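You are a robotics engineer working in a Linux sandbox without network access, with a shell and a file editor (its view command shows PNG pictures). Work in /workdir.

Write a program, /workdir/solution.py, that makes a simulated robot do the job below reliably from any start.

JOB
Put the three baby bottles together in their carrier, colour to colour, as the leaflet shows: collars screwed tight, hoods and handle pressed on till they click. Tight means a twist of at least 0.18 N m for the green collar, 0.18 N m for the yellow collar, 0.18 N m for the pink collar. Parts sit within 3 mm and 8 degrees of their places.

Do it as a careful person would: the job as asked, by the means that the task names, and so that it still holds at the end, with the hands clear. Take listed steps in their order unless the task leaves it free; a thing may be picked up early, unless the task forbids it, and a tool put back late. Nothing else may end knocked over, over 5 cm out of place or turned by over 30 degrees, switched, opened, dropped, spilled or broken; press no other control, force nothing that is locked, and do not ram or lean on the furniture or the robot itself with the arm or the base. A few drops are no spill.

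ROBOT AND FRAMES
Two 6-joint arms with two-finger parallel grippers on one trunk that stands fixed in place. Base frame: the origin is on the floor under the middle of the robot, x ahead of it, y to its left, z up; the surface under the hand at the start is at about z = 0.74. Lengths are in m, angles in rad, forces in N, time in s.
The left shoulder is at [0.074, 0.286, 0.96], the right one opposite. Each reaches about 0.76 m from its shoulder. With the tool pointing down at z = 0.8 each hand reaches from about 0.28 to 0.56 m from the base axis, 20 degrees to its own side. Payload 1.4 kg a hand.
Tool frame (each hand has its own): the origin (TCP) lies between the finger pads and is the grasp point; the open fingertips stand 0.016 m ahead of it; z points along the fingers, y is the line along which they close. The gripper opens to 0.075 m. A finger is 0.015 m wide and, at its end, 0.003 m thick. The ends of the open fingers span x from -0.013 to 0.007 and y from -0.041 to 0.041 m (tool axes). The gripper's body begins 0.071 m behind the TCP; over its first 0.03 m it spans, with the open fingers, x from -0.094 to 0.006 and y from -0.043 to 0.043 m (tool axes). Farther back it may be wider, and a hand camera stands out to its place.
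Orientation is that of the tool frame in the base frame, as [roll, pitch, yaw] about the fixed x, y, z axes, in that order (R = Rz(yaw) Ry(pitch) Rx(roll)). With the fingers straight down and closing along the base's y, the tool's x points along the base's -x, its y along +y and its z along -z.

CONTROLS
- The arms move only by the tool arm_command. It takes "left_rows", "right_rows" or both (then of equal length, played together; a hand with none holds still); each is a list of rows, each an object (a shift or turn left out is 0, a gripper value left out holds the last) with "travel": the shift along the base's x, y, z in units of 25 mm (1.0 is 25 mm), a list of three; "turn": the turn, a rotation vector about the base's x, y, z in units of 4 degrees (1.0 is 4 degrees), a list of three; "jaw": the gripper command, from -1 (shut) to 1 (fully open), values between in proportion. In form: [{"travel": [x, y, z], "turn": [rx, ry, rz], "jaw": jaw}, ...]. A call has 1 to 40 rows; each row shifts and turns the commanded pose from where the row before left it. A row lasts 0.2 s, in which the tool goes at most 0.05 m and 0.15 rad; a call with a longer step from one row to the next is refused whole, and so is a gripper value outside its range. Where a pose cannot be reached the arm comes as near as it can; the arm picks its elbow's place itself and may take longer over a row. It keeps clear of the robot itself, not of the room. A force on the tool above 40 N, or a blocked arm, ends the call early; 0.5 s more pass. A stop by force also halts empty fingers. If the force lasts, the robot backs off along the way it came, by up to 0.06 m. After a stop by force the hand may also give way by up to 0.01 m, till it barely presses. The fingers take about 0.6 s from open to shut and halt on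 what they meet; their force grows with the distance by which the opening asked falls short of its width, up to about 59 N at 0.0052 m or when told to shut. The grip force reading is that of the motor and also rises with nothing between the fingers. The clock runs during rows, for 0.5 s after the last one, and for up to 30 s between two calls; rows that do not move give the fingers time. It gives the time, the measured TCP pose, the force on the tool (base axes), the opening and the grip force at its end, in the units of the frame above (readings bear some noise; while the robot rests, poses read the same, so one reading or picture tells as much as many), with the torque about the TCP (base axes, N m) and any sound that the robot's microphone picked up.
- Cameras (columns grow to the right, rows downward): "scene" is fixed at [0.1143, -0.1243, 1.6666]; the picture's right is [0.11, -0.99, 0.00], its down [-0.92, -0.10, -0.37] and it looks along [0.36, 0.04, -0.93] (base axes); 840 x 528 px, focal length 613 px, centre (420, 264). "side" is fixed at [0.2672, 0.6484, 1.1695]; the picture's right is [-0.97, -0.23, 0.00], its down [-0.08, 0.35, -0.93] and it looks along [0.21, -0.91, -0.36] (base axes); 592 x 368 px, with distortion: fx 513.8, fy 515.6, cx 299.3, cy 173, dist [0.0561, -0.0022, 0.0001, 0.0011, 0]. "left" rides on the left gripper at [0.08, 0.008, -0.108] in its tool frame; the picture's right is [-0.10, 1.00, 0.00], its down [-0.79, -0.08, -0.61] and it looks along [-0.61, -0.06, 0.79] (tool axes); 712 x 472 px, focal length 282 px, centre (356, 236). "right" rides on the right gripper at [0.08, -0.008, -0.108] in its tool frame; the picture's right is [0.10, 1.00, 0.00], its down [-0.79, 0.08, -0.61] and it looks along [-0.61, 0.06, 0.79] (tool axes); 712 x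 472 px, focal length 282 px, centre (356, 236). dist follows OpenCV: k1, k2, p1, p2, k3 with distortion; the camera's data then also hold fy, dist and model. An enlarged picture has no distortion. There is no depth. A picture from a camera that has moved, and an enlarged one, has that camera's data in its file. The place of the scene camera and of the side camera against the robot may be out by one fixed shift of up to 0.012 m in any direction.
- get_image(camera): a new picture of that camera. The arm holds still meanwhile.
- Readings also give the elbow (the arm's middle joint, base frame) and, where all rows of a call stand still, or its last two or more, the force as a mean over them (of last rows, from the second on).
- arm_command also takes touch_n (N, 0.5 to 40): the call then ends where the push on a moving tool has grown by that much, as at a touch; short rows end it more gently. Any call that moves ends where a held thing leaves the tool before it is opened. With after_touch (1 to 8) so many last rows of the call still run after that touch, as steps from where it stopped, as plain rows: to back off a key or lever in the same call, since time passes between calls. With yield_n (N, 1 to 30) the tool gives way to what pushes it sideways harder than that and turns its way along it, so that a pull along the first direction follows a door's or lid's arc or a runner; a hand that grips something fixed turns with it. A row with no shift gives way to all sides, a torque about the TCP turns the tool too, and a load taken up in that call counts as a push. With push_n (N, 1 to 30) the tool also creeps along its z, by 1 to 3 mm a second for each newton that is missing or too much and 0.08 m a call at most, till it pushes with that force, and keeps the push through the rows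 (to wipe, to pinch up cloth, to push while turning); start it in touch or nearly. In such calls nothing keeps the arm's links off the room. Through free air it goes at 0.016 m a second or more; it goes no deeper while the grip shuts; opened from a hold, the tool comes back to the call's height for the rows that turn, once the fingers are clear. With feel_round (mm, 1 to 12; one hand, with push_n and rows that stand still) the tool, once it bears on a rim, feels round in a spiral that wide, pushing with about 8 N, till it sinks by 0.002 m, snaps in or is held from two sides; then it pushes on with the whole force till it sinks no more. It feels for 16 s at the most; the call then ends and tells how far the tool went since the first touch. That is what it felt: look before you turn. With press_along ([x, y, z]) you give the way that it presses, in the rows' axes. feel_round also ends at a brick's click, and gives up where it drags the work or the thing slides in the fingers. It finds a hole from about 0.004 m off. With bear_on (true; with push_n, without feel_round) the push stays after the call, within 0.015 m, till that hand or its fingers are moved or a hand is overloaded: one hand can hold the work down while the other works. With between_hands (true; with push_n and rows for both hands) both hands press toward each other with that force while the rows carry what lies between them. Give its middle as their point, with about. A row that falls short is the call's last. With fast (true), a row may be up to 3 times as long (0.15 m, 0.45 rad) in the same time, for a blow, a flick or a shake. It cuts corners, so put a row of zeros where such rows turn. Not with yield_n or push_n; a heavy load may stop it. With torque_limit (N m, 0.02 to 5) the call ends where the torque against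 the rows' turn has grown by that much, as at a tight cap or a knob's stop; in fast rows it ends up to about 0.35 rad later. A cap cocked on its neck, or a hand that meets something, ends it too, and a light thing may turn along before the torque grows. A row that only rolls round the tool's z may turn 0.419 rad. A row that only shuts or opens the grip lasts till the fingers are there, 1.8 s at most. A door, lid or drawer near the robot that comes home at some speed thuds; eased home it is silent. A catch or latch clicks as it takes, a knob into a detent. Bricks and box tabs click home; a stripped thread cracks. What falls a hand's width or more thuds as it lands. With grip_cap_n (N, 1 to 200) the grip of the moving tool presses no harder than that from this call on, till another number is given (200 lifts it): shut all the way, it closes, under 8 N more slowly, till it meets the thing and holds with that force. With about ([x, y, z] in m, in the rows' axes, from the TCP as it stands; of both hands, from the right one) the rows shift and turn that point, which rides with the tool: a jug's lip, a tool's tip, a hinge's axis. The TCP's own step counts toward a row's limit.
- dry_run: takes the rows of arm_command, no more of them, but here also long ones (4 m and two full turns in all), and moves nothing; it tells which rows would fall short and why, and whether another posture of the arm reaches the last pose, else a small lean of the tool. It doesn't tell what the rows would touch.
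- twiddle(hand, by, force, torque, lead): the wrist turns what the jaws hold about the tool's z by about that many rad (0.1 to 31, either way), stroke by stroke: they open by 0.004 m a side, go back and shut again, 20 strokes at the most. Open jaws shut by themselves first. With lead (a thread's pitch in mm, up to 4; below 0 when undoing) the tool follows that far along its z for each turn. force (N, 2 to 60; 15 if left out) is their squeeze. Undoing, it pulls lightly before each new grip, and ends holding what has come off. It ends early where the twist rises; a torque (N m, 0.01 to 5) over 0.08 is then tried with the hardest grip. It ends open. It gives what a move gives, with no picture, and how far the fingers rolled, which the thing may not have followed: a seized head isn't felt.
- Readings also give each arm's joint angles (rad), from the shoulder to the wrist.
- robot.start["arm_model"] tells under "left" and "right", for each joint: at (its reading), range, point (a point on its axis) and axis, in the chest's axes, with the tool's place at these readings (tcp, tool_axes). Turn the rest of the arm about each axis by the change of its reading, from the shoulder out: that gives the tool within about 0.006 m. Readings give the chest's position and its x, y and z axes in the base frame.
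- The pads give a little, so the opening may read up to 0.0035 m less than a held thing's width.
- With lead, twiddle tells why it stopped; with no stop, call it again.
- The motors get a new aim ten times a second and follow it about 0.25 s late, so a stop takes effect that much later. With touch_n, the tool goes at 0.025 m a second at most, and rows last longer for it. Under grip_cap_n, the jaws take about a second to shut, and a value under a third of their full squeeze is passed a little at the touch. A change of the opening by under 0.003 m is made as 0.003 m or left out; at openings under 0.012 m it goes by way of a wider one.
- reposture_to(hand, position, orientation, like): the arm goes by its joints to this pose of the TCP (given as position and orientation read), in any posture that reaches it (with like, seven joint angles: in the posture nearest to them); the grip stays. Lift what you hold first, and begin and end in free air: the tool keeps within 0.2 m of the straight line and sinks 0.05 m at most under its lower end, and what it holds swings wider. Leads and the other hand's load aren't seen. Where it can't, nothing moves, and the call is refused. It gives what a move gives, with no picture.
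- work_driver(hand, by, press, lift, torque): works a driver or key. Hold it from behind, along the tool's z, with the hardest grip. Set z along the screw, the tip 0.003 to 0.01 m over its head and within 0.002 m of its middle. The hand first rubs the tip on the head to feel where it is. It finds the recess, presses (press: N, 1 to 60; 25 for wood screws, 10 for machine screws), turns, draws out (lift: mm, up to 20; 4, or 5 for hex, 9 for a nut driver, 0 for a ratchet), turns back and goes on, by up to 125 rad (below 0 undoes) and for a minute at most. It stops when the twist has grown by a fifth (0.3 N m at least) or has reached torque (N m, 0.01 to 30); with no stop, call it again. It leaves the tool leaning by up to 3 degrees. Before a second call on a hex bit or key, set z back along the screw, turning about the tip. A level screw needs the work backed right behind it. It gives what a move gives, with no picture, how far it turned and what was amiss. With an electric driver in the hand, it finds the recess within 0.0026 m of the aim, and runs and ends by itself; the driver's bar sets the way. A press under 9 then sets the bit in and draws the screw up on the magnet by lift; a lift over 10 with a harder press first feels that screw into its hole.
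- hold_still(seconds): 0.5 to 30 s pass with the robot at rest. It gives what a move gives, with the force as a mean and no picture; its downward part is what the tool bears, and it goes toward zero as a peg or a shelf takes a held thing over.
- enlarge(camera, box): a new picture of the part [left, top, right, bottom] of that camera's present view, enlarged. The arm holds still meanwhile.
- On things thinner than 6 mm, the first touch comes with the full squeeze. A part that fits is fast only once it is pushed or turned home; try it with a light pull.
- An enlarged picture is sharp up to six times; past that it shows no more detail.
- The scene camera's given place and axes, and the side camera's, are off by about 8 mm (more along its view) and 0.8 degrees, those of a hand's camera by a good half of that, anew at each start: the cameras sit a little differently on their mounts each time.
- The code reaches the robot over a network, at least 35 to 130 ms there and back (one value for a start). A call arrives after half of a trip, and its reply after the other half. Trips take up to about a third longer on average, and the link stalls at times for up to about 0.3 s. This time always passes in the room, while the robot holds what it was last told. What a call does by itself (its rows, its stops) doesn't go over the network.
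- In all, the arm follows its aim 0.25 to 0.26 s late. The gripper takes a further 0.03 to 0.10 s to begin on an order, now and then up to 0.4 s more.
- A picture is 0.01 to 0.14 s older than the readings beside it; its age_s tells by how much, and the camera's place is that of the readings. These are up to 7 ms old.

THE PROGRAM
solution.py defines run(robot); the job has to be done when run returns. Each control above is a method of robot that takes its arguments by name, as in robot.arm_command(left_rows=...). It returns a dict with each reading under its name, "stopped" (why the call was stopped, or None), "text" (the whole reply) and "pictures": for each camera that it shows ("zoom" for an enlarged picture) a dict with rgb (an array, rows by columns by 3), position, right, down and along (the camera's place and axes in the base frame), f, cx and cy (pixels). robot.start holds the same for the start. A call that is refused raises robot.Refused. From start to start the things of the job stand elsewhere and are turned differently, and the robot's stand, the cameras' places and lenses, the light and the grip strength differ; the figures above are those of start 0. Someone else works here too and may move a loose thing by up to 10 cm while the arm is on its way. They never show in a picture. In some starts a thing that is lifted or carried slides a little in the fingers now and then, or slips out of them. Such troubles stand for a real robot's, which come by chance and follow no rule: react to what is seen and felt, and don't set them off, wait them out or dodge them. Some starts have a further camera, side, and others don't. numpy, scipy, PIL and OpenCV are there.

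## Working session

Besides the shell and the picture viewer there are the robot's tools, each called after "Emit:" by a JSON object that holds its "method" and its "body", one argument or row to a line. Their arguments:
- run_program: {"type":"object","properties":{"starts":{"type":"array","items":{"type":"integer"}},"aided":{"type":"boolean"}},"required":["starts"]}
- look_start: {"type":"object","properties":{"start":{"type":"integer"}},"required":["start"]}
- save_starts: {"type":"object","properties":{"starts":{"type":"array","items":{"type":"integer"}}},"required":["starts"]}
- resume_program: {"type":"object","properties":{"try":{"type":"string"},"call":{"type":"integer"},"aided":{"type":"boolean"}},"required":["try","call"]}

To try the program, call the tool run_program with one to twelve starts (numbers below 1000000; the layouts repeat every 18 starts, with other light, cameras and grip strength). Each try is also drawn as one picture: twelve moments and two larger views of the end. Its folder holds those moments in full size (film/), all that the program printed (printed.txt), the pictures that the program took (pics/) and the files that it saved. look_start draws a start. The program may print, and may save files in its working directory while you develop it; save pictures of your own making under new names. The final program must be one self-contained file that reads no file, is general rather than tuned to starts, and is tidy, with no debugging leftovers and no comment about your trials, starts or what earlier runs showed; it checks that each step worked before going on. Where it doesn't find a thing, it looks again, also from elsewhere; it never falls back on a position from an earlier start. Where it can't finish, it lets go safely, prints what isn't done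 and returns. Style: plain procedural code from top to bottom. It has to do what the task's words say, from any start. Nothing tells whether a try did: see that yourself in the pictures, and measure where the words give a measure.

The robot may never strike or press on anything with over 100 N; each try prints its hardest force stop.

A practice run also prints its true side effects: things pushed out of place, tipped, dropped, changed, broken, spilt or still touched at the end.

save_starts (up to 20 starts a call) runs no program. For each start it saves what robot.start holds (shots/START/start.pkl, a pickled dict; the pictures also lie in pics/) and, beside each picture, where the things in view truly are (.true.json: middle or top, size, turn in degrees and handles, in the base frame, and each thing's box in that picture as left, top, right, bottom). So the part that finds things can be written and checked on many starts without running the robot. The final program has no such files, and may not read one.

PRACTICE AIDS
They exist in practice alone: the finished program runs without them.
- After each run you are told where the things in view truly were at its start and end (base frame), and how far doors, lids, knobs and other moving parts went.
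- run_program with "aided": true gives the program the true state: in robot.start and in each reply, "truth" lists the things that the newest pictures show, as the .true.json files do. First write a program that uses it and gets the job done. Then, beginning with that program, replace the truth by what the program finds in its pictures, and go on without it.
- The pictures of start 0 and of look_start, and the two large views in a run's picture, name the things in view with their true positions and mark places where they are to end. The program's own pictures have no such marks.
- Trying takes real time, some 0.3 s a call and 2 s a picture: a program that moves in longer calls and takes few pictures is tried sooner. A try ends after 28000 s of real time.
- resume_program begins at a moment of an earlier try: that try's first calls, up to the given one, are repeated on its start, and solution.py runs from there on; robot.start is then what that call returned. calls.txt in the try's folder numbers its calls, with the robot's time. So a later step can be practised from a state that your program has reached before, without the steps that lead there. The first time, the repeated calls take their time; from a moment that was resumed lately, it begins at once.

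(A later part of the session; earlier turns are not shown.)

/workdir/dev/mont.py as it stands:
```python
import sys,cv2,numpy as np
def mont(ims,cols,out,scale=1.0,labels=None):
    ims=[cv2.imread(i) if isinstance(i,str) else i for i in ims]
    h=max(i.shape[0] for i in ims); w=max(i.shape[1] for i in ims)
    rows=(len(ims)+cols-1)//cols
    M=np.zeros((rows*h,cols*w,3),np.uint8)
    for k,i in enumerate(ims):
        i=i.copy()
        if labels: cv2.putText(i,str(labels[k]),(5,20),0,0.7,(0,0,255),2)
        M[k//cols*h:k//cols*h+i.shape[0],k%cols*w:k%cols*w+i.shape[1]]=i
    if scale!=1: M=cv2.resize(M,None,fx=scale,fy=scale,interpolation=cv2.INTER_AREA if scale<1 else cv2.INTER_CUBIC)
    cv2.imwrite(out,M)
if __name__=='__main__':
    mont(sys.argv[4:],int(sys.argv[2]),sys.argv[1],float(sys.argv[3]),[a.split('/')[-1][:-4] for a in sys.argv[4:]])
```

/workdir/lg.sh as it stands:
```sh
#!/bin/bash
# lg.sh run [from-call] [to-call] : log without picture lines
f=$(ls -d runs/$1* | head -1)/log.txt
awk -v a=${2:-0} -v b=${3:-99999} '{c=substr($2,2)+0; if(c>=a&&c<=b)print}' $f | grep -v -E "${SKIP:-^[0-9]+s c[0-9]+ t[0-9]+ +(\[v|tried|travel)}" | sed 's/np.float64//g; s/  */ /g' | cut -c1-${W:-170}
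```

```bash
cd /workdir; SKIP='tried|home|creep|pre ' W=200 ./lg.sh 052_start81 815 930
```

```text
2029s c817 t1330 [v254 right co0.95/284]
2029s c817 t1330 held [ 6.8 0.1 16.9] [ 0.582 -0.034] 0.0439 0.95
2030s c817 t1330 travel right [ 0.55 -0.051 0.932] (15, (0.4833070778705612)) 21
2034s c818 t1335 travel left [0.491 0.117 0.927] (1, (0.5294536209414284)) 16
2039s c821 t1340 [v255 left co0.99/124 ha0.98/121 bo0.95/195 bo0.90/212 ho0.95/43 ho0.92/26 bo0.90/167]
2039s c821 t1340 [v256 right ]
2039s c821 t1340 <over c821>
2042s c823 t1340 [v257 left co0.95/97 bo0.88/356 bo0.68/118 ho0.84/55 bo0.86/145 te0.97/205]
2042s c823 t1340 [v258 right co0.86/88 bo0.79/91 bo0.88/125 bo0.80/228 te0.99/201]
2042s c823 t1340 top off amber teat [-0.304 0.038 0. ] 0.98
2054s c831 t1355 [v259 left co0.93/159 ha1.00/113 bo0.89/234 bo0.79/190 ho0.68/31 bo0.83/236]
2054s c831 t1355 [v260 right co0.96/254 bo0.83/167 bo0.74/257 bo0.78/263]
2054s c831 t1355 off [ 0.377 -0.47 1.137] 0.1 True 0.95 0.76
2059s c835 t1358 [v261 left co0.95/160 ha0.99/149 bo0.89/235 bo0.80/185 ho0.67/30 bo0.82/235]
2059s c835 t1358 [v262 right co0.97/254 bo0.83/167 bo0.74/258 bo0.79/257]
2059s c835 t1358 off [ 0.495 -0.304 0.943] 0.4 True 0.96 0.77
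2063s c838 t1360 [v263 left co0.96/186 ha1.00/68 bo0.92/238 bo0.84/82 ho0.80/35 ca0.95/43 bo0.81/262]
2063s c838 t1360 [v264 right co0.94/254 bo0.83/172 bo0.68/210 bo0.76/284]
2063s c838 t1360 sits yellow collar 0.1 -0.2 0.2 0.95 TRUE [0.555, -0.041] z0.855 y64.0 t0
2065s c839 t1363 strokes cost=-2.82 hand=right tilt=0.79 turn=0.70 span=1.57
2065s c839 t1363 travel left [0.246 0.467 1.02 ] (3, (0.5316006190087348)) 17
2067s c840 t1367 travel right [ 0.552 -0.057 0.914] (25, (0.37873142074682314)) 14
2068s c841 t1371 BALK yellow collar right 0.0000 None
2068s c841 t1371 strokes cost=-2.62 hand=left tilt=0.84 turn=0.70 span=1.57
2069s c841 t1371 travel right [ 0.246 -0.467 1.02 ] (2, (0.642058111290839)) 17
2071s c842 t1375 travel left [ 0.548 -0.051 0.914] (6, (0.8058265374972308)) 19
2074s c844 t1380 [v265 left ]
2077s c846 t1382 [v266 left bo0.88/306 bo0.76/230 bo0.83/310 co0.99/251]
2083s c850 t1394 at yellow collar left tilt 48 turn 40 miss [-0.1 -0.1 1.3] 0.99
2102s c855 t1402 [v267 left ha0.85/27 ho0.90/42 ho0.87/54 bo0.61/236]
2102s c855 t1402 stroke [ -0.6 0.2 107.7] 0.00 TRUE [0.556, -0.042] z0.854 y-26.0 t0
2103s c856 t1402 [v268 left bo0.40/297]
2104s c857 t1405 FORGET yellow collar [ 0.555 -0.051 0.855]
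2104s c857 t1405 travel left [0.246 0.467 1.02 ] (5, (0.7810335717660413)) 22
2110s c862 t1410 searched scene [] [v269 scene bo0.37/147]
2110s c862 t1410 travel right [ 0.463 -0.106 0.938] (1, (0.498098159010609)) 12
2113s c864 t1414 [v270 right ]
2114s c865 t1414 closely yellow collar True [ 0.555 -0.052 0.854] [-0.008 -0.004 1. ] [v271 right bo0.99/121 bo0.84/77 ho0.95/80 ho0.94/66 ca0.80/219 bo0.84/105 co0.88/259] TRUE [0.556, -0.042] z0.854
2115s c865 t1414 == next yellow collar [ 0.555 -0.052] left 2.9 <collar c865>
2115s c865 t1414 travel right [ 0.246 -0.467 1.02 ] (1, (0.5222051951012372)) 12
2117s c866 t1419 travel left [ 0.549 -0.049 0.914] (5, (0.8108004643975332)) 19
2121s c868 t1423 [v272 left ]
2123s c870 t1426 [v273 left bo0.91/320 bo0.74/234 ho0.94/63 ca0.99/95 bo0.75/184 co0.94/250]
2124s c871 t1427 at yellow collar left tilt 42 turn 10 miss [0.712 1.046 0.95 ] 0.94
2132s c874 t1430 [v274 left bo0.85/164 bo0.02/65 co0.73/281]
2132s c874 t1430 held [ 5.6 0. 15.5] [-0.4 -1.4] 0.0442 0.73
2132s c874 t1430 travel left [ 0.55 -0.049 0.93 ] (1, (0.12630105118437615)) 1
2134s c875 t1432 travel right [ 0.466 -0.207 0.927] (3, (0.421974756962342)) 16
2142s c878 t1436 [v275 left bo0.17/236]
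2142s c878 t1436 [v276 right bo0.72/199 bo0.12/226 bo0.69/240 co0.90/115]
2143s c878 t1436 refit yellow bottle 0.14 [v277 left bo0.15/236]
2143s c878 t1436 refit yellow bottle 0.14 [v278 right bo0.72/199 bo0.12/226 bo0.69/240 co0.90/115]
2143s c878 t1436 refit yellow bottle 0.14 [v279 left bo0.16/236]
2143s c878 t1436 refit yellow bottle 0.14 [v280 right bo0.72/199 bo0.11/225 bo0.69/240 co0.90/115]
2143s c878 t1436 refit yellow bottle 0.14 [v281 left bo0.14/228]
2143s c878 t1436 refit yellow bottle 0.14 [v282 right bo0.72/199 bo0.08/242 bo0.69/240 co0.90/115]
2143s c878 t1436 NOT OVER True 0.80 0.14
2147s c879 t1436 [v283 left bo0.85/129 bo0.00/57 co0.75/281]
2150s c881 t1436 [v284 left bo0.23/197]
2150s c881 t1436 [v285 right bo0.17/98]
2151s c881 t1436 refit yellow bottle 0.21 [v286 left bo0.22/198]
2151s c881 t1436 refit yellow bottle 0.21 [v287 right bo0.17/98]
2151s c881 t1436 refit yellow bottle 0.21 [v288 left bo0.19/206]
2151s c881 t1436 refit yellow bottle 0.21 [v289 right bo0.11/99]
2151s c881 t1436 refit yellow bottle 0.21 [v290 left bo0.19/204]
2151s c881 t1436 refit yellow bottle 0.21 [v291 right bo0.10/98]
2155s c882 t1436 [v292 left bo0.23/197]
2157s c883 t1436 [v293 right bo0.13/98]
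2157s c883 t1436 travel left [ 0.55 -0.049 0.93 ] (1, (0.02767184856360065)) 1
2159s c884 t1444 travel right [ 0.509 -0.225 0.927] (1, (0.09685586405870082)) 3
2164s c887 t1445 [v294 left bo0.15/229]
2164s c887 t1445 [v295 right bo0.63/166 bo0.12/202 bo0.69/175 co0.87/137]
2164s c887 t1445 refit yellow bottle 0.14 [v296 left bo0.14/228]
2164s c887 t1445 refit yellow bottle 0.14 [v297 right bo0.63/166 bo0.12/201 bo0.69/175 co0.87/137]
2165s c887 t1445 refit yellow bottle 0.14 [v298 left bo0.15/229]
2165s c887 t1445 refit yellow bottle 0.14 [v299 right bo0.63/166 bo0.12/208 bo0.69/175 co0.87/137]
2165s c887 t1445 refit yellow bottle 0.14 [v300 left bo0.08/233]
2165s c887 t1445 refit yellow bottle 0.14 [v301 right bo0.63/166 bo0.09/217 bo0.69/175 co0.87/137]
2165s c887 t1445 NOT OVER True 0.79 0.14
2169s c888 t1445 [v302 left bo0.84/112 bo0.00/47 co0.75/281]
2172s c890 t1445 [v303 left bo0.21/193]
2172s c890 t1445 [v304 right bo0.18/88]
2172s c890 t1445 refit yellow bottle 0.20 [v305 left bo0.22/193]
2172s c890 t1445 refit yellow bottle 0.20 [v306 right bo0.17/89]
2172s c890 t1445 refit yellow bottle 0.20 [v307 left bo0.18/196]
2173s c890 t1445 refit yellow bottle 0.20 [v308 right bo0.21/90]
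2173s c890 t1445 refit yellow bottle 0.20 [v309 left bo0.13/206]
2173s c890 t1445 refit yellow bottle 0.20 [v310 right bo0.11/92]
2177s c891 t1445 [v311 left bo0.21/195]
2179s c892 t1445 [v312 right bo0.21/85]
2179s c892 t1445 travel left [ 0.55 -0.049 0.93 ] (1, (0.018152115109465544)) 1
2181s c893 t1452 travel right [ 0.509 -0.225 0.927] (1, (0.004396368606178404)) 1
2186s c896 t1454 [v313 left bo0.12/225]
2186s c896 t1454 [v314 right bo0.55/152 bo0.18/201 bo0.59/170 co0.86/138]
2186s c896 t1454 refit yellow bottle 0.15 [v315 left bo0.13/225]
2186s c896 t1454 refit yellow bottle 0.15 [v316 right bo0.55/152 bo0.18/201 bo0.59/170 co0.86/138]
2186s c896 t1454 refit yellow bottle 0.15 [v317 left bo0.13/225]
2186s c896 t1454 refit yellow bottle 0.15 [v318 right bo0.55/152 bo0.18/195 bo0.59/170 co0.86/138]
2187s c896 t1454 refit yellow bottle 0.15 [v319 left bo0.11/219]
2187s c896 t1454 refit yellow bottle 0.15 [v320 right bo0.55/152 bo0.16/200 bo0.59/170 co0.86/138]
2187s c896 t1454 NOT OVER True 0.78 0.15
2190s c897 t1454 [v321 left bo0.76/102 bo0.00/39 co0.75/281]
2194s c899 t1454 [v322 left bo0.20/191]
2194s c899 t1454 [v323 right bo0.21/90]
2194s c899 t1454 refit yellow bottle 0.21 [v324 left bo0.21/190]
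2194s c899 t1454 refit yellow bottle 0.21 [v325 right bo0.20/90]
2194s c899 t1454 refit yellow bottle 0.21 [v326 left bo0.21/190]
2194s c899 t1454 refit yellow bottle 0.21 [v327 right bo0.22/91]
2195s c899 t1454 refit yellow bottle 0.21 [v328 left bo0.20/192]
2195s c899 t1454 refit yellow bottle 0.21 [v329 right bo0.15/92]
2199s c900 t1454 [v330 left bo0.21/191]
2201s c901 t1454 [v331 right bo0.21/89]
2204s c902 t1462 travel right [ 0.246 -0.467 1.02 ] (5, (0.44765842817799806)) 20
2211s c903 t1467 set down 7.82 [ 0.42 -0.08 0.74]
2212s c903 t1467 travel left [ 0.418 -0.074 0.788] (14, (0.32636625413211845)) 11
2217s c904 t1471 set down 7.96 [ 0.42 -0.04 0.74]
2217s c904 t1471 travel left [ 0.418 -0.035 0.788] (1, (0.10727995107802532)) 3
2220s c905 t1473 REPLY stopped in row 3 (left hand): the arm was blocked (hand on something outside); the commanded pose is now the measured one None []
2220s c905 t1473 set down 8.10 [ 0.38 -0.08 0.74]
2220s c905 t1473 travel left [ 0.378 -0.074 0.788] (1, (0.11339483725991353)) 3
2223s c906 t1475 REPLY stopped in row 3 (left hand): the arm was blocked; the commanded pose is now the measured one None []
2223s c906 t1475 set down 8.10 [0.42 0. 0.74]
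2223s c906 t1475 travel left [0.419 0.006 0.788] (1, (0.14424541575348168)) 4
2226s c907 t1476 set down 8.15 [ 0.38 -0.04 0.74]
2226s c907 t1476 travel left [ 0.38 -0.034 0.788] (1, (0.08362183730811382)) 2
2229s c908 t1478 REPLY stopped in row 2 (left hand): the arm was blocked (hand on something outside); the commanded pose is now the measured one None []
2229s c908 t1478 set down 8.48 [0.46 0. 0.74]
2229s c908 t1478 travel left [0.454 0.002 0.788] (1, (0.15744311839731856)) 11
2236s c909 t1481 set down 8.52 [0.38 0. 0.74]
2236s c909 t1481 travel left [0.382 0.006 0.788] (3, (0.2603620724326266)) 14
2245s c910 t1486 REPLY stopped in row 14 (left hand): the arm was blocked (hand on something outside); the commanded pose is now the measured one None []
2245s c910 t1486 set down 8.57 [0.42 0.04 0.74]
2245s c910 t1486 travel left [0.419 0.046 0.788] (1, (0.14334781970817026)) 7
2250s c911 t1488 set down 8.75 [ 0.34 -0.08 0.74]
2250s c911 t1488 travel left [ 0.341 -0.074 0.788] (1, (0.1649016646376113)) 4
2254s c912 t1489 REPLY stopped in row 4 (left hand): the force on the tool passed its limit at 40 N (the readings are from after the stop); the commanded pose is now the measured one None []
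2254s c912 t1489 set down 8.85 [0.38 0.04 0.74]
2255s c912 t1489 travel left [0.381 0.046 0.788] (1, (0.14086483613000267)) 3
2259s c914 t1491 [v332 left ho0.95/44 co0.04/282]
2261s c914 t1491 refit yellow collar 0.0390 [v333 left ho0.95/44 co0.10/284]
2264s c915 t1491 [v334 left ho0.98/44 co0.09/300]
2265s c915 t1491 refit yellow collar 0.09 [v335 left ho0.98/44 co0.12/282]
2268s c916 t1491 [v336 left ho0.98/44 co0.07/255]
2271s c916 t1491 refit yellow collar 0.0706 [v337 left ho0.98/44 co0.12/282]
2281s c919 t1501 FORGET yellow collar [0.379 0.04 0.748]
2281s c919 t1501 travel left [0.246 0.467 1.02 ] (10, (0.6845990645971748)) 24
2287s c921 t1507 [v338 scene bo0.15/183]
2289s c921 t1507 travel right [ 0.445 -0.164 0.884] (3, (0.44977945076720527)) 13
2293s c923 t1512 [v339 right bo0.08/100]
2295s c925 t1512 [v340 left ]
2295s c925 t1512 [v341 right bo0.94/160 bo0.15/148 ca0.96/763 bo0.97/34]
2296s c925 t1512 refit yellow bottle 0.15 [v342 left ]
2297s c925 t1512 refit yellow bottle 0.15 [v343 right bo0.94/160 bo0.31/201 ca0.96/763 bo0.97/34]
2300s c927 t1512 [v344 left ]
2300s c927 t1512 [v345 right bo0.98/160 bo0.19/148 ca0.94/763 bo1.00/34]
2302s c927 t1512 refit yellow bottle 0.19 [v346 left ]
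2302s c927 t1512 refit yellow bottle 0.19 [v347 right bo0.98/160 bo0.33/208 ca0.94/763 bo1.00/34]
2302s c927 t1512 FORGET yellow bottle [ 0.555 -0.052 0.747]
2302s c927 t1512 travel right [ 0.246 -0.467 1.02 ] (3, (0.47422990519591907)) 13
```

```bash
cd /workdir; cat m.sh; ./m.sh 052_start69 3 0.8 197 198 199; cp view/a.png view/b.png; ./m.sh 052_start81 3 0.8 266 267 268; grep -n "c84[01] \|c841" runs/052_start81/calls.txt | cut -c1-400; sed -n 841,842p runs/052_start81/calls.txt | cut -c1-600
```

```text
#!/bin/bash
# m.sh run cols scale n1 n2 ... : montage of debug pictures
r=$1; c=$2; s=$3; shift 3; f=""
for n in "$@"; do f="$f $(ls runs/$r/v$(printf %03d $n).jpg)"; done
python3 -c "
import sys; sys.path.insert(0,'dev')
from mont import mont
mont(sys.argv[1:],$c,'view/a.png',$s)" $f
841 1371.0 s arm_command
842 1375.3 s arm_command
```

View /workdir/view/b.png

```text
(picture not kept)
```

View /workdir/view/a.png

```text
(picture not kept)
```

```bash
cd /workdir; sed -n 140,445p src/c_estimate.py; sed -n 75,200p src/b_shapes.py
```

```text
def pass_to(part, holder):
    """From now on the part rides on this hand or, with None, stays where it is."""
    T, J = part_frame(part)
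    carrier, carrier_J = hand_frame(holder)
    change = np.eye(len(job['x']))
    change[part['slot']] = adjoint(inverse(T)) @ (J - carrier_J)
    job['P'] = change @ job['P'] @ change.T
    job['x'][part['slot']] = 0
    part.update(holder=holder, local=inverse(carrier) @ T)


def measure(J, miss, sigmas):
    """Takes in that J times the unknowns' errors equals miss."""
    gain = np.linalg.solve(J @ job['P'] @ J.T + np.diag(np.square(sigmas)), J @ job['P']).T
    job['x'] = job['x'] + gain @ miss
    job['P'] = job['P'] - gain @ J @ job['P']
    job['P'] = (job['P'] + job['P'].T) / 2


def stands_at(part, height):
    """Takes in that a part stands upright with its foot at this height."""
    T, J = part_frame(part)
    measure((adjoint(pose(-T[:3, 3])) @ J)[2:5], np.r_[height - T[2, 3], np.cross(T[:3, 2], UP)[:2]], [0.2 * MM, 0.002, 0.002])


def joints_moved(hand, angles):
    """Forgets the play of each joint as far as it has turned."""
    kept = np.exp(-np.sqrt(abs(angles) / 0.3))
    index = job['arm slot'][hand].start + 12 + np.arange(6)
    job['x'][index] *= kept
    job['P'][index] *= kept[:, None]
    job['P'][:, index] *= kept
    job['P'][index, index] += JITTER ** 2 * (1 - kept ** 2)


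# ---------------------------------------------------------------- fitting the estimate to a picture

def slab_corners(i):
    return np.array([(x, y, z) for z, back, thick in FINGER_SLICES[i:i + 2] for x in (back, 6.5 * MM) for y in (0, thick)])


FINGER_HULLS = [ConvexHull(slab_corners(i)).equations for i in range(len(FINGER_SLICES) - 1)]
PALM_HULL = ConvexHull([(x, y, z) for x in (-0.094, 0.009) for y in (-0.048, 0.048) for z in (-0.056, -0.1)]).equations


def hull_covers(hull, points, eye):
    at_eye, at_point = hull[:, :3] @ eye + hull[:, 3] - 0.6 * MM, points @ hull[:, :3].T + hull[:, 3] - 0.6 * MM
    crossing = at_eye / np.where(abs(at_eye - at_point) < 1e-9, 1e-9, at_eye - at_point)
    enter = np.where(at_eye > 0, np.where(at_point > 0, 2, crossing), 0).max(1)
    return enter < np.where((at_eye <= 0) & (at_point > 0), crossing, 1).min(1)


def hands_cover(frames, points, eye):
    """Which points the grippers hide from the eye."""
    hidden = np.zeros(len(points), bool)
    for hand in HANDS:
        local = apply(inverse(frames[hand][0]), np.r_[[eye], points])
        hidden |= hull_covers(PALM_HULL, local[1:], local[0])
        for sign in (-1, 1):
            finger = local * [1, sign, 1] - [0, opening(hand) / 2, 0]
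            for hull in FINGER_HULLS:
                hidden |= hull_covers(hull, finger[1:], finger[0])
    return hidden


def finger_outline(hand):
    rows = []
    for sign in (-1, 1):
        for corners, outward, counts in ((FINGER_OUTSIDE, [0, sign, 1], (3, 14, 16)), (FINGER_INSIDE, [-0.3, -sign, 0], (4, 8, 6))):
            corners = (corners + [0, opening(hand) / 2, 0]) * [1, sign, 1]
            for start, end, count in zip(corners, corners[1:], counts):
                points = np.linspace(start, end, count + 2)[1:-1]
                rows.append(np.c_[points, np.tile(np.r_[unit(end - start), outward], (count, 1))])
    rows = np.concatenate(rows)
    return {'points': rows[:, :3], 'along': rows[:, 3:6], 'outward': rows[:, 6:], 'bore': np.zeros(len(rows), bool)}


def moved(edge, T):
    return dict(edge, points=apply(T, edge['points']), along=edge['along'] @ T[:3, :3].T, outward=edge['outward'] @ T[:3, :3].T)


def solids(frames):
    """Every piece of every part as (part, shape, colour, foot, axis)."""
    found = []
    for part in job['parts']:
        T = part_frame(part, frames)[0]
        found += [(part, SHAPES[shape], colour, apply(T, foot), T[:3, 2]) for shape, colour, foot in part['pieces']]
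    return found


def visible_edges(view, part, frames, pieces, border=2):
    """The outlines of a part's pieces that the camera should see, as (colour, outline in the part's frame)."""
    if part['kind'] == 'fingers':
        return [('black', finger_outline(part['holder']))]
    T, eye = part_frame(part, frames)[0], view['T'][:3, 3]
    edges = []
    for name, colour, foot in part['pieces']:
        shape, foot, axis = SHAPES[name], apply(T, foot), T[:3, 2]
        middle = foot + axis * shape['height'] / 2
        pixel, depth = project(view, middle)
        size = np.hypot(shape['radius'], shape['height'] / 2)
        if not in_picture(view, pixel, depth, border - 1.5 * view['f'] * size / max(depth, 0.02)):
            continue
        edge = outline(shape, foot, axis, eye, max(0.8 * MM, 3 * depth / view['f']))
        if part['holder'] and len(part['pieces']) == 1 and opening(part['holder']) > 0.7 * SOFT_WIDTHS.get(name, 1):
            across = frames[part['holder']][0][:3, 1]
            squash = max(0, 1 - opening(part['holder']) / SOFT_WIDTHS[name])
            edge['points'] -= squash * np.outer((edge['points'] - foot) @ across, across)
        edge = only(edge, in_picture(view, *project(view, edge['points']), border))
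        for _, other, _, other_foot, other_axis in pieces:
            off = other_foot + other_axis * other['height'] / 2 - middle
            close = np.linalg.norm(np.cross(off, unit(eye - middle))) < size + np.hypot(other['radius'], other['height'] / 2)
            if close and len(edge['points']) and not (other is shape and np.allclose(other_foot, foot)):
                edge = only(edge, ~covers(other, other_foot, other_axis, edge['points'], eye, 0.2 * MM))
        edge = only(edge, ~hands_cover(frames, edge['points'], eye))
        if len(edge['points']) >= 4:
            edges.append((colour, moved(edge, inverse(T))))
    return edges


def colour_map(view, colour):
    if colour not in view:
        view[colour] = likeness(view['rgb'], colour)
    return view[colour]


def refresh(views):
    """Brings the pictures' camera poses up to date with the estimate, and gives the hands' frames."""
    frames = all_frames()
    for view in views:
        view['T'], view['J'] = camera_frame(view['camera'], frames)
    return frames


def rough_fit(view, parts):
    """Shifts the parts' outlines over the picture, as far as their places are in doubt, till they cover their colours."""
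    frames = refresh([view])
    pieces = solids(frames)
    edges = [visible_edges(view, part, frames, pieces, -20) for part in parts]
    shown = [(part, edge) for part, edge in zip(parts, edges) if edge and part['kind'] != 'handle']   # white shows nowhere by its tint
    for group in [[pair for pair in shown if pair[0]['holder'] is None]] + [[pair] for pair in shown]:
        outlines, slopes = [], []
        for part, edge in group:
            T, J = part_frame(part, frames)
            outlines += [(colour, moved(each, T)) for colour, each in edge]
            middle = outlines[-1][1]['points'].mean(0)
            slopes.append(misfit(view, np.array([middle, middle]), {'normals': np.eye(2), 'goal': 0})[1] @ (J - view['J']))
        if not group:
            continue
        slope = np.mean(slopes, axis=0)
        doubt = slope @ job['P'] @ slope.T
        radius = min(3.5 * np.sqrt(np.linalg.eigvalsh(doubt)[1]), 150)
        if radius < 10:
            continue
        grid = np.linspace(-radius, radius, 31)
        shifts, depth = np.stack(np.meshgrid(grid, grid), -1).reshape(-1, 2), max(2, radius / 15)
        score, count = np.zeros(len(shifts)), 0
        for colour, edge in outlines:
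            pixels, normals = (values[::2, None] for values in edge_normals(view, edge))
            inside, outside = (sample(colour_map(view, colour), pixels + sign * depth * normals + shifts) for sign in (-1, 1))
            score, count = score + (inside * (1 - outside)).sum(0), count + len(pixels)
        score = score / count - 0.012 * (shifts @ np.linalg.inv(doubt + 4 * np.eye(2)) * shifts).sum(1)
        if score.max() > 0.25 and count >= 10:
            measure(slope, shifts[score.argmax()], [1 + depth] * 2)
            frames = refresh([view])


def model_error(view, T):
    """How far one picture can mislead about a part's pose, as a twist's covariance."""
    ray = T[:3, 3] - view['T'][:3, 3]
    distance, ray = np.linalg.norm(ray), unit(ray)
    error = np.diag([(0.1 * MM + 0.15 * distance / view['f']) ** 2] * 3 + [0.004 ** 2] * 3)
    error[:3, :3] += np.outer(ray, ray) * (0.005 * distance) ** 2
    A = adjoint(pose(T[:3, 3]))
    return A @ error @ A.T


def sights_of(views, parts):
    """Each part in each picture that should show it."""
    frames = refresh(views)
    pieces = solids(frames)
    return [{'view': view, 'part': part} for view in views for part in parts if visible_edges(view, part, frames, pieces)]


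def fine_fit(sights, x0, reaches):
    """Draws the outlines onto the pictures' edges. Gives the new covariance and counts the points that are seen and that fit."""
    P, size = job['P'], 6 * len(sights)
    views, slack = list({id(sight['view']): sight['view'] for sight in sights}.values()), np.zeros(size)
    frames = refresh(views)
    for number, reach in enumerate(reaches):
        pieces = solids(frames)
        for i, sight in enumerate(sights):
            if number % 2 == 0:
                sight['edges'] = visible_edges(sight['view'], sight['part'], frames, pieces)
            T = screw(slack[6 * i:6 * i + 6]) @ part_frame(sight['part'], frames)[0]
            sight['matches'] = [dict(match_edges(sight['view'], moved(edge, T), colour, reach), points=edge['points'])
                                for colour, edge in sight['edges']]
        for spread in reach * np.array([0.5, 0.3, 0.2]):
            M, H, S, pull = np.zeros((size, len(x0))), np.zeros((size, size)), np.zeros((size, size)), np.zeros(size)
            for i, sight in enumerate(sights):
                view, block, (T, J) = sight['view'], slice(6 * i, 6 * i + 6), part_frame(sight['part'], frames)
                M[block], S[block, block] = J - view['J'], model_error(view, T)
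                tolerance = 1 + 0.2 * MM * view['f'] / np.linalg.norm(T[:3, 3] - view['T'][:3, 3])
                scale = max(spread, 0.6 * tolerance)
                sight['seen'] = sight['good'] = 0
                for match in sight['matches']:
                    miss, slope = misfit(view, apply(screw(slack[block]) @ T, match['points']), match)
                    weight = match['weight'] / (1 + (miss / scale) ** 2) ** 2 / (2 * scale) ** 2
                    H[block, block] += slope.T @ (slope * weight[:, None])
                    pull[block] += slope.T @ (weight * miss)
                    sight['seen'] += len(miss)
                    edges, tinted = (((abs(miss) < tolerance) & (match['weight'] > least)).sum() for least in (0.3, 0.38))
                    sight['good'] += min(edges, 2 * tinted)
            system = np.eye(size) + H @ (M @ P @ M.T + S)
            share = np.linalg.solve(system, pull + H @ (M @ (job['x'] - x0) + slack))
            job['x'], slack = x0 + P @ M.T @ share, S @ share
            frames = refresh(views)
    P = P - P @ M.T @ np.linalg.solve(system, H @ M @ P)
    return (P + P.T) / 2


def tally(part, sights):
    """Notes how many points of a part's outline the pictures should show, and what share of them they do."""
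    seen, good = (sum(sight[count] for sight in sights if sight['part'] is part) for count in ('seen', 'good'))
    part.update(seen=seen, fit=good / max(seen, 1))
    part['per'] = [(sight['view']['camera'], round(sight['good'] / max(sight['seen'], 1), 2), sight['seen']) for sight in sights if sight['part'] is part]  # DEV


def observe(views, parts, reaches=None):
    """Updates the estimate from pictures of one moment; what doesn't fit is left out. With reaches, only near by, in pixels."""
    x0, P0 = job['x'].copy(), job['P']
    if reaches is None:
        for view in views:
            rough_fit(view, parts)
        reaches = (16, 10, 6, 4, 3)
    job['P'] = P0
    sights = used = sights_of(views, parts)
    while used:
        P = fine_fit(used, x0, reaches)
        fitting = [sight for sight in used if sight['good'] > 0.5 * sight['seen'] and sight['seen'] >= 12]
        if len(fitting) == len(used):
            job['P'] = P
            break
        used, reaches = fitting, (4,)
    else:
        job['x'] = x0
    for part in parts:
        tally(part, sights)


def refit(views, part, mover, sigmas, pivot):
    """Seeks a part that may have shifted with the mover, and tipped about a pivot, from many leans. Keeps a clearly better fit."""
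    best = (part['fit'], part['seen'], job['x'], job['P'].copy())
    least, sights = max(part['fit'] + 0.1, 0.6), sights_of(views, [part])
    loosen(mover, sigmas, pivot)
    x0, P0 = job['x'], job['P']
    leans = [(1, angle) for angle in range(0, 360, 90)] + [(2, angle) for angle in range(0, 360, 45)] if sigmas[3] > 0.05 else []
    for size, angle in [(0, 0)] + leans if sights else []:
        job['x'], job['P'] = x0.copy(), P0
        job['x'][part['slot']] += adjoint(pose(pivot))[:, 3:] @ (size * sigmas[3] * level(angle * DEG))
        for view in views:
            rough_fit(view, [part])
        job['P'] = P0
        P = fine_fit(sights, x0, (24, 16, 10, 6, 4, 3))
        tally(part, sights)
        if part['fit'] > max(best[0], least) and part['seen'] >= 30:
            best = (part['fit'], part['seen'], job['x'], P)
        if best[0] > 0.85:
            break
    part['fit'], part['seen'], job['x'], job['P'] = best


def listen(reply):
    job['clicks'] += any(sound in str(reply.get('heard')) for sound in ('click', 'snap'))
    return reply


def take_picture(camera, box=None):
    """A picture, or an enlarged part of it."""
    if box is None:
        picture = listen(job['robot'].get_image(camera=camera))['pictures'][camera]
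    else:
        picture = listen(job['robot'].enlarge(camera=camera, box=np.ravel(box).tolist()))['pictures']['zoom']
    white = job['mount'][camera]['white']
    return {'camera': camera, 'T': camera_frame(camera)[0], 'f': picture['f'], 'centre': np.array([picture['cx'], picture['cy']]) - 0.5,
            'rgb': np.minimum(picture['rgb'] / (255 * white), 1 / white.max()).astype(np.float32)}


def close_up(camera, middle, reach):
    """A picture that shows all within reach of a point, as large as it can."""
    mount = job['mount'][camera]
    pixel, depth = project(dict(mount, T=camera_frame(camera)[0]), middle)
    half = mount['size'] / 2 * np.clip(2 * mount['f'] * reach / max(depth, 0.02) / mount['size'][1], 1 / 6, 1)
    centre = np.clip(pixel, half, mount['size'] - half)
    return take_picture(camera, [centre - half, centre + half])


def sharp_picture(camera):
    """The camera's whole view, put together from four enlarged quarters."""
    width, height = job['mount'][camera]['size'] / 2
    tiles = [[take_picture(camera, [x, y, x + width, y + height]) for x in (0, width)] for y in (0, height)]
    return dict(tiles[0][0], rgb=np.vstack([np.hstack([tile['rgb'] for tile in row]) for row in tiles]))
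    for i in range(1, len(N)):
        if N[i - 1, 0] * N[i, 1] <= N[i - 1, 1] * N[i, 0]:
            continue
        (r, z), bore = P[i], i == len(P) - 1
        angle = np.linspace(0, 2 * np.pi, max(12, int(2 * np.pi * r / gap)), endpoint=False)
        below, above = (n[0] * (distance * np.cos(angle) - r) + n[1] * (rise - z) > 0 for n in N[i - 1:i + 1])
        angle = angle[below if bore else below != above]
        out = np.outer(np.cos(angle), near) + np.outer(np.sin(angle), side)
        n = N[i - 1] + N[i]
        rows.append(np.c_[foot + z * axis + r * out, np.cross(axis, out), -out if bore else n[0] * out + n[1] * axis, 0 * angle + bore])
    for i in range(len(P) - 1):
        if abs(N[i, 0]) < 1e-6:
            continue
        cosine = (N[i, 0] * P[i, 0] - N[i, 1] * (rise - P[i, 1])) / (N[i, 0] * distance)
        step = P[i + 1] - P[i]
        count = int(np.linalg.norm(step) / gap + 0.5)
        if abs(cosine) >= 1 or not count:
            continue
        spots = P[i] + np.outer((np.arange(count) + 0.5) / count, step)
        for sign in (-1, 1):
            out = cosine * near + sign * np.sqrt(1 - cosine ** 2) * side
            ways = np.r_[unit(step[0] * out + step[1] * axis), N[i, 0] * out + N[i, 1] * axis, 0]
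            rows.append(np.c_[foot + spots @ np.array([out, axis]), np.tile(ways, (count, 1))])
    rows = np.concatenate(rows)
    points, outward, bore = rows[:, :3], unit(rows[:, 6:9]), rows[:, 9] > 0
    keep = ~covers(shape, foot, axis, points, eye, -0.2 * MM)
    keep &= bore | ~covers(shape, foot, axis, points + 0.6 * MM * outward, eye, -0.2 * MM, behind=True)
    return {'points': points[keep], 'along': rows[keep, 3:6], 'outward': outward[keep], 'bore': bore[keep]}


def only(edge, keep):
    return {name: values[keep] for name, values in edge.items()}


# ---------------------------------------------------------------- pictures

def project(view, points):
    """Pixel places and depths of points."""
    local = (points - view['T'][:3, 3]) @ view['T'][:3, :3]
    return view['centre'] + view['f'] * local[..., :2] / np.maximum(local[..., 2:], MM), local[..., 2]


def in_picture(view, pixels, depth, border=2):
    size = np.array(view['rgb'].shape[1::-1])
    return (depth > 0.02) & ((pixels > border) & (pixels < size - 1 - border)).all(-1)


def ramp(values, low, high):
    return np.clip((values - low) / (high - low), 0, 1)


def likeness(rgb, tint, palest=0.5):
    """How well each pixel fits a tint, from 0 to 1."""
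    hsv = cv2.cvtColor(np.ascontiguousarray(rgb, np.float32), cv2.COLOR_RGB2HSV)
    hue, saturation, value = hsv[..., 0], hsv[..., 1], hsv[..., 2]
    if tint == 'black':
        return ramp(value, 0.4, 0.3)
    if tint == 'white':
        return ramp(saturation, 0.2, 0.1) * ramp(value, 0.25, 0.4)
    middle, usual = TINTS[tint]
    off = (hue - middle) * np.float32(DEG)
    along, across = saturation * np.cos(off) / usual, saturation * abs(np.sin(off))
    return ramp(along, palest, palest + 0.22) * ramp(along, 1.75, 1.4) * ramp(across, 0.11, 0.055) * ramp(value, 0.08, 0.16)


def white_of(rgb):
    """The colour that white things have in a picture of the table."""
    rgb = rgb[::4, ::4].astype(np.float32) / 255
    hsv = cv2.cvtColor(rgb, cv2.COLOR_RGB2HSV)
    usable = (hsv[..., 1] < 0.35) & (hsv[..., 2] < 0.98)
    bright = rgb[usable & (hsv[..., 2] >= np.percentile(hsv[..., 2][usable], 65))]
    return np.median(bright / bright.mean(1, keepdims=True), axis=0)


def sample(image, pixels):
    """The image's values at pixel places of any shape."""
    flat = pixels.reshape(len(pixels), -1, 2).astype(np.float32)
    values = cv2.remap(image, flat[..., 0], flat[..., 1], cv2.INTER_LINEAR, borderMode=cv2.BORDER_REPLICATE)
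    return values.reshape(pixels.shape[:-1] + image.shape[2:])


def edge_normals(view, edge):
    """Pixel places of outline points and the way out of the part in the picture."""
    pixels = project(view, edge['points'])[0]
    normals = unit(project(view, edge['points'] + 1e-4 * edge['along'])[0] - pixels)[:, ::-1] * [1, -1]
    outward = project(view, edge['points'] + 1e-4 * edge['outward'])[0] - pixels
    return pixels, normals * np.where((outward * normals).sum(1) < 0, -1, 1)[:, None]


def match_edges(view, edge, colour, reach):
    """Seeks the part's border within reach pixels of each outline point: where it lies along the normal, and how surely."""
    pixels, normals = edge_normals(view, edge)
    steps = np.arange(-int(reach) - 4, int(reach) + 5.0)
    strips = (pixels[:, None, None] + steps[:, None, None] * normals[:, None, None]
              + np.array([-1.0, 0, 1])[:, None] * (normals[:, ::-1] * [1, -1])[:, None, None])
    rgb = sample(view['rgb'], strips).mean(2)
    like = likeness(rgb, colour)
    change = np.linalg.norm(rgb[:, 2:] - rgb[:, :-2], axis=2)
    middle, offsets = change[:, 3:-3], steps[4:-4]
    inside, outside = np.maximum(like[:, 2:-6], like[:, 1:-7]), np.minimum(like[:, 6:-2], like[:, 7:-1])
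    inside = np.maximum(inside, 0.5 * likeness(rgb, colour, 0.1)[:, :-8])   # glare washes the tint out near the border
    inside = np.maximum(inside, 0.4 * ramp(rgb[:, 1:-7].max(2), 0.25, 0.15))      # and in deep shade it can't be told
    if colour == 'white':   # it turns grey in the shade, and has much of its own kind behind it
        inside, outside = ramp(np.ptp(rgb[:, 1:-7], axis=2), 0.14, 0.07), 0.3 * outside
    score = ((middle >= change[:, 2:-4]) & (middle > change[:, 4:-2])) * np.minimum(middle / 0.09, 1) * (0.25 + inside)
    score *= np.where(edge['bore'][:, None], 1, 1 - 0.7 * outside) * (0.7 + 0.3 * np.minimum(middle / 0.4, 1))
    score *= np.exp(-0.5 * (offsets / (0.8 * reach)) ** 2)
    rows, best = np.arange(len(pixels)), score.argmax(1)
    a, b, c = change[rows, best + 2], change[rows, best + 3], change[rows, best + 4]
    found = offsets[best] + np.clip(0.5 * (a - c) / np.minimum(a - 2 * b + c, -1e-6), -0.5, 0.5)
    sure = score[rows, best]
    return {'points': edge['points'], 'normals': normals, 'goal': (pixels * normals).sum(1) + found,
            'weight': (sure > 0.15) * np.minimum(1.5 * sure, 1)}


def misfit(view, points, match):
    """By how many pixels each point misses its border, and how a twist of the part changes that."""
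    pixels, depth = project(view, points)
    normals = match['normals']
    slope = np.c_[normals * view['f'], -((pixels - view['centre']) * normals).sum(1)] / depth[:, None] @ view['T'][:3, :3].T
    return match['goal'] - (pixels * normals).sum(1), np.c_[slope, np.cross(points, slope)]
```

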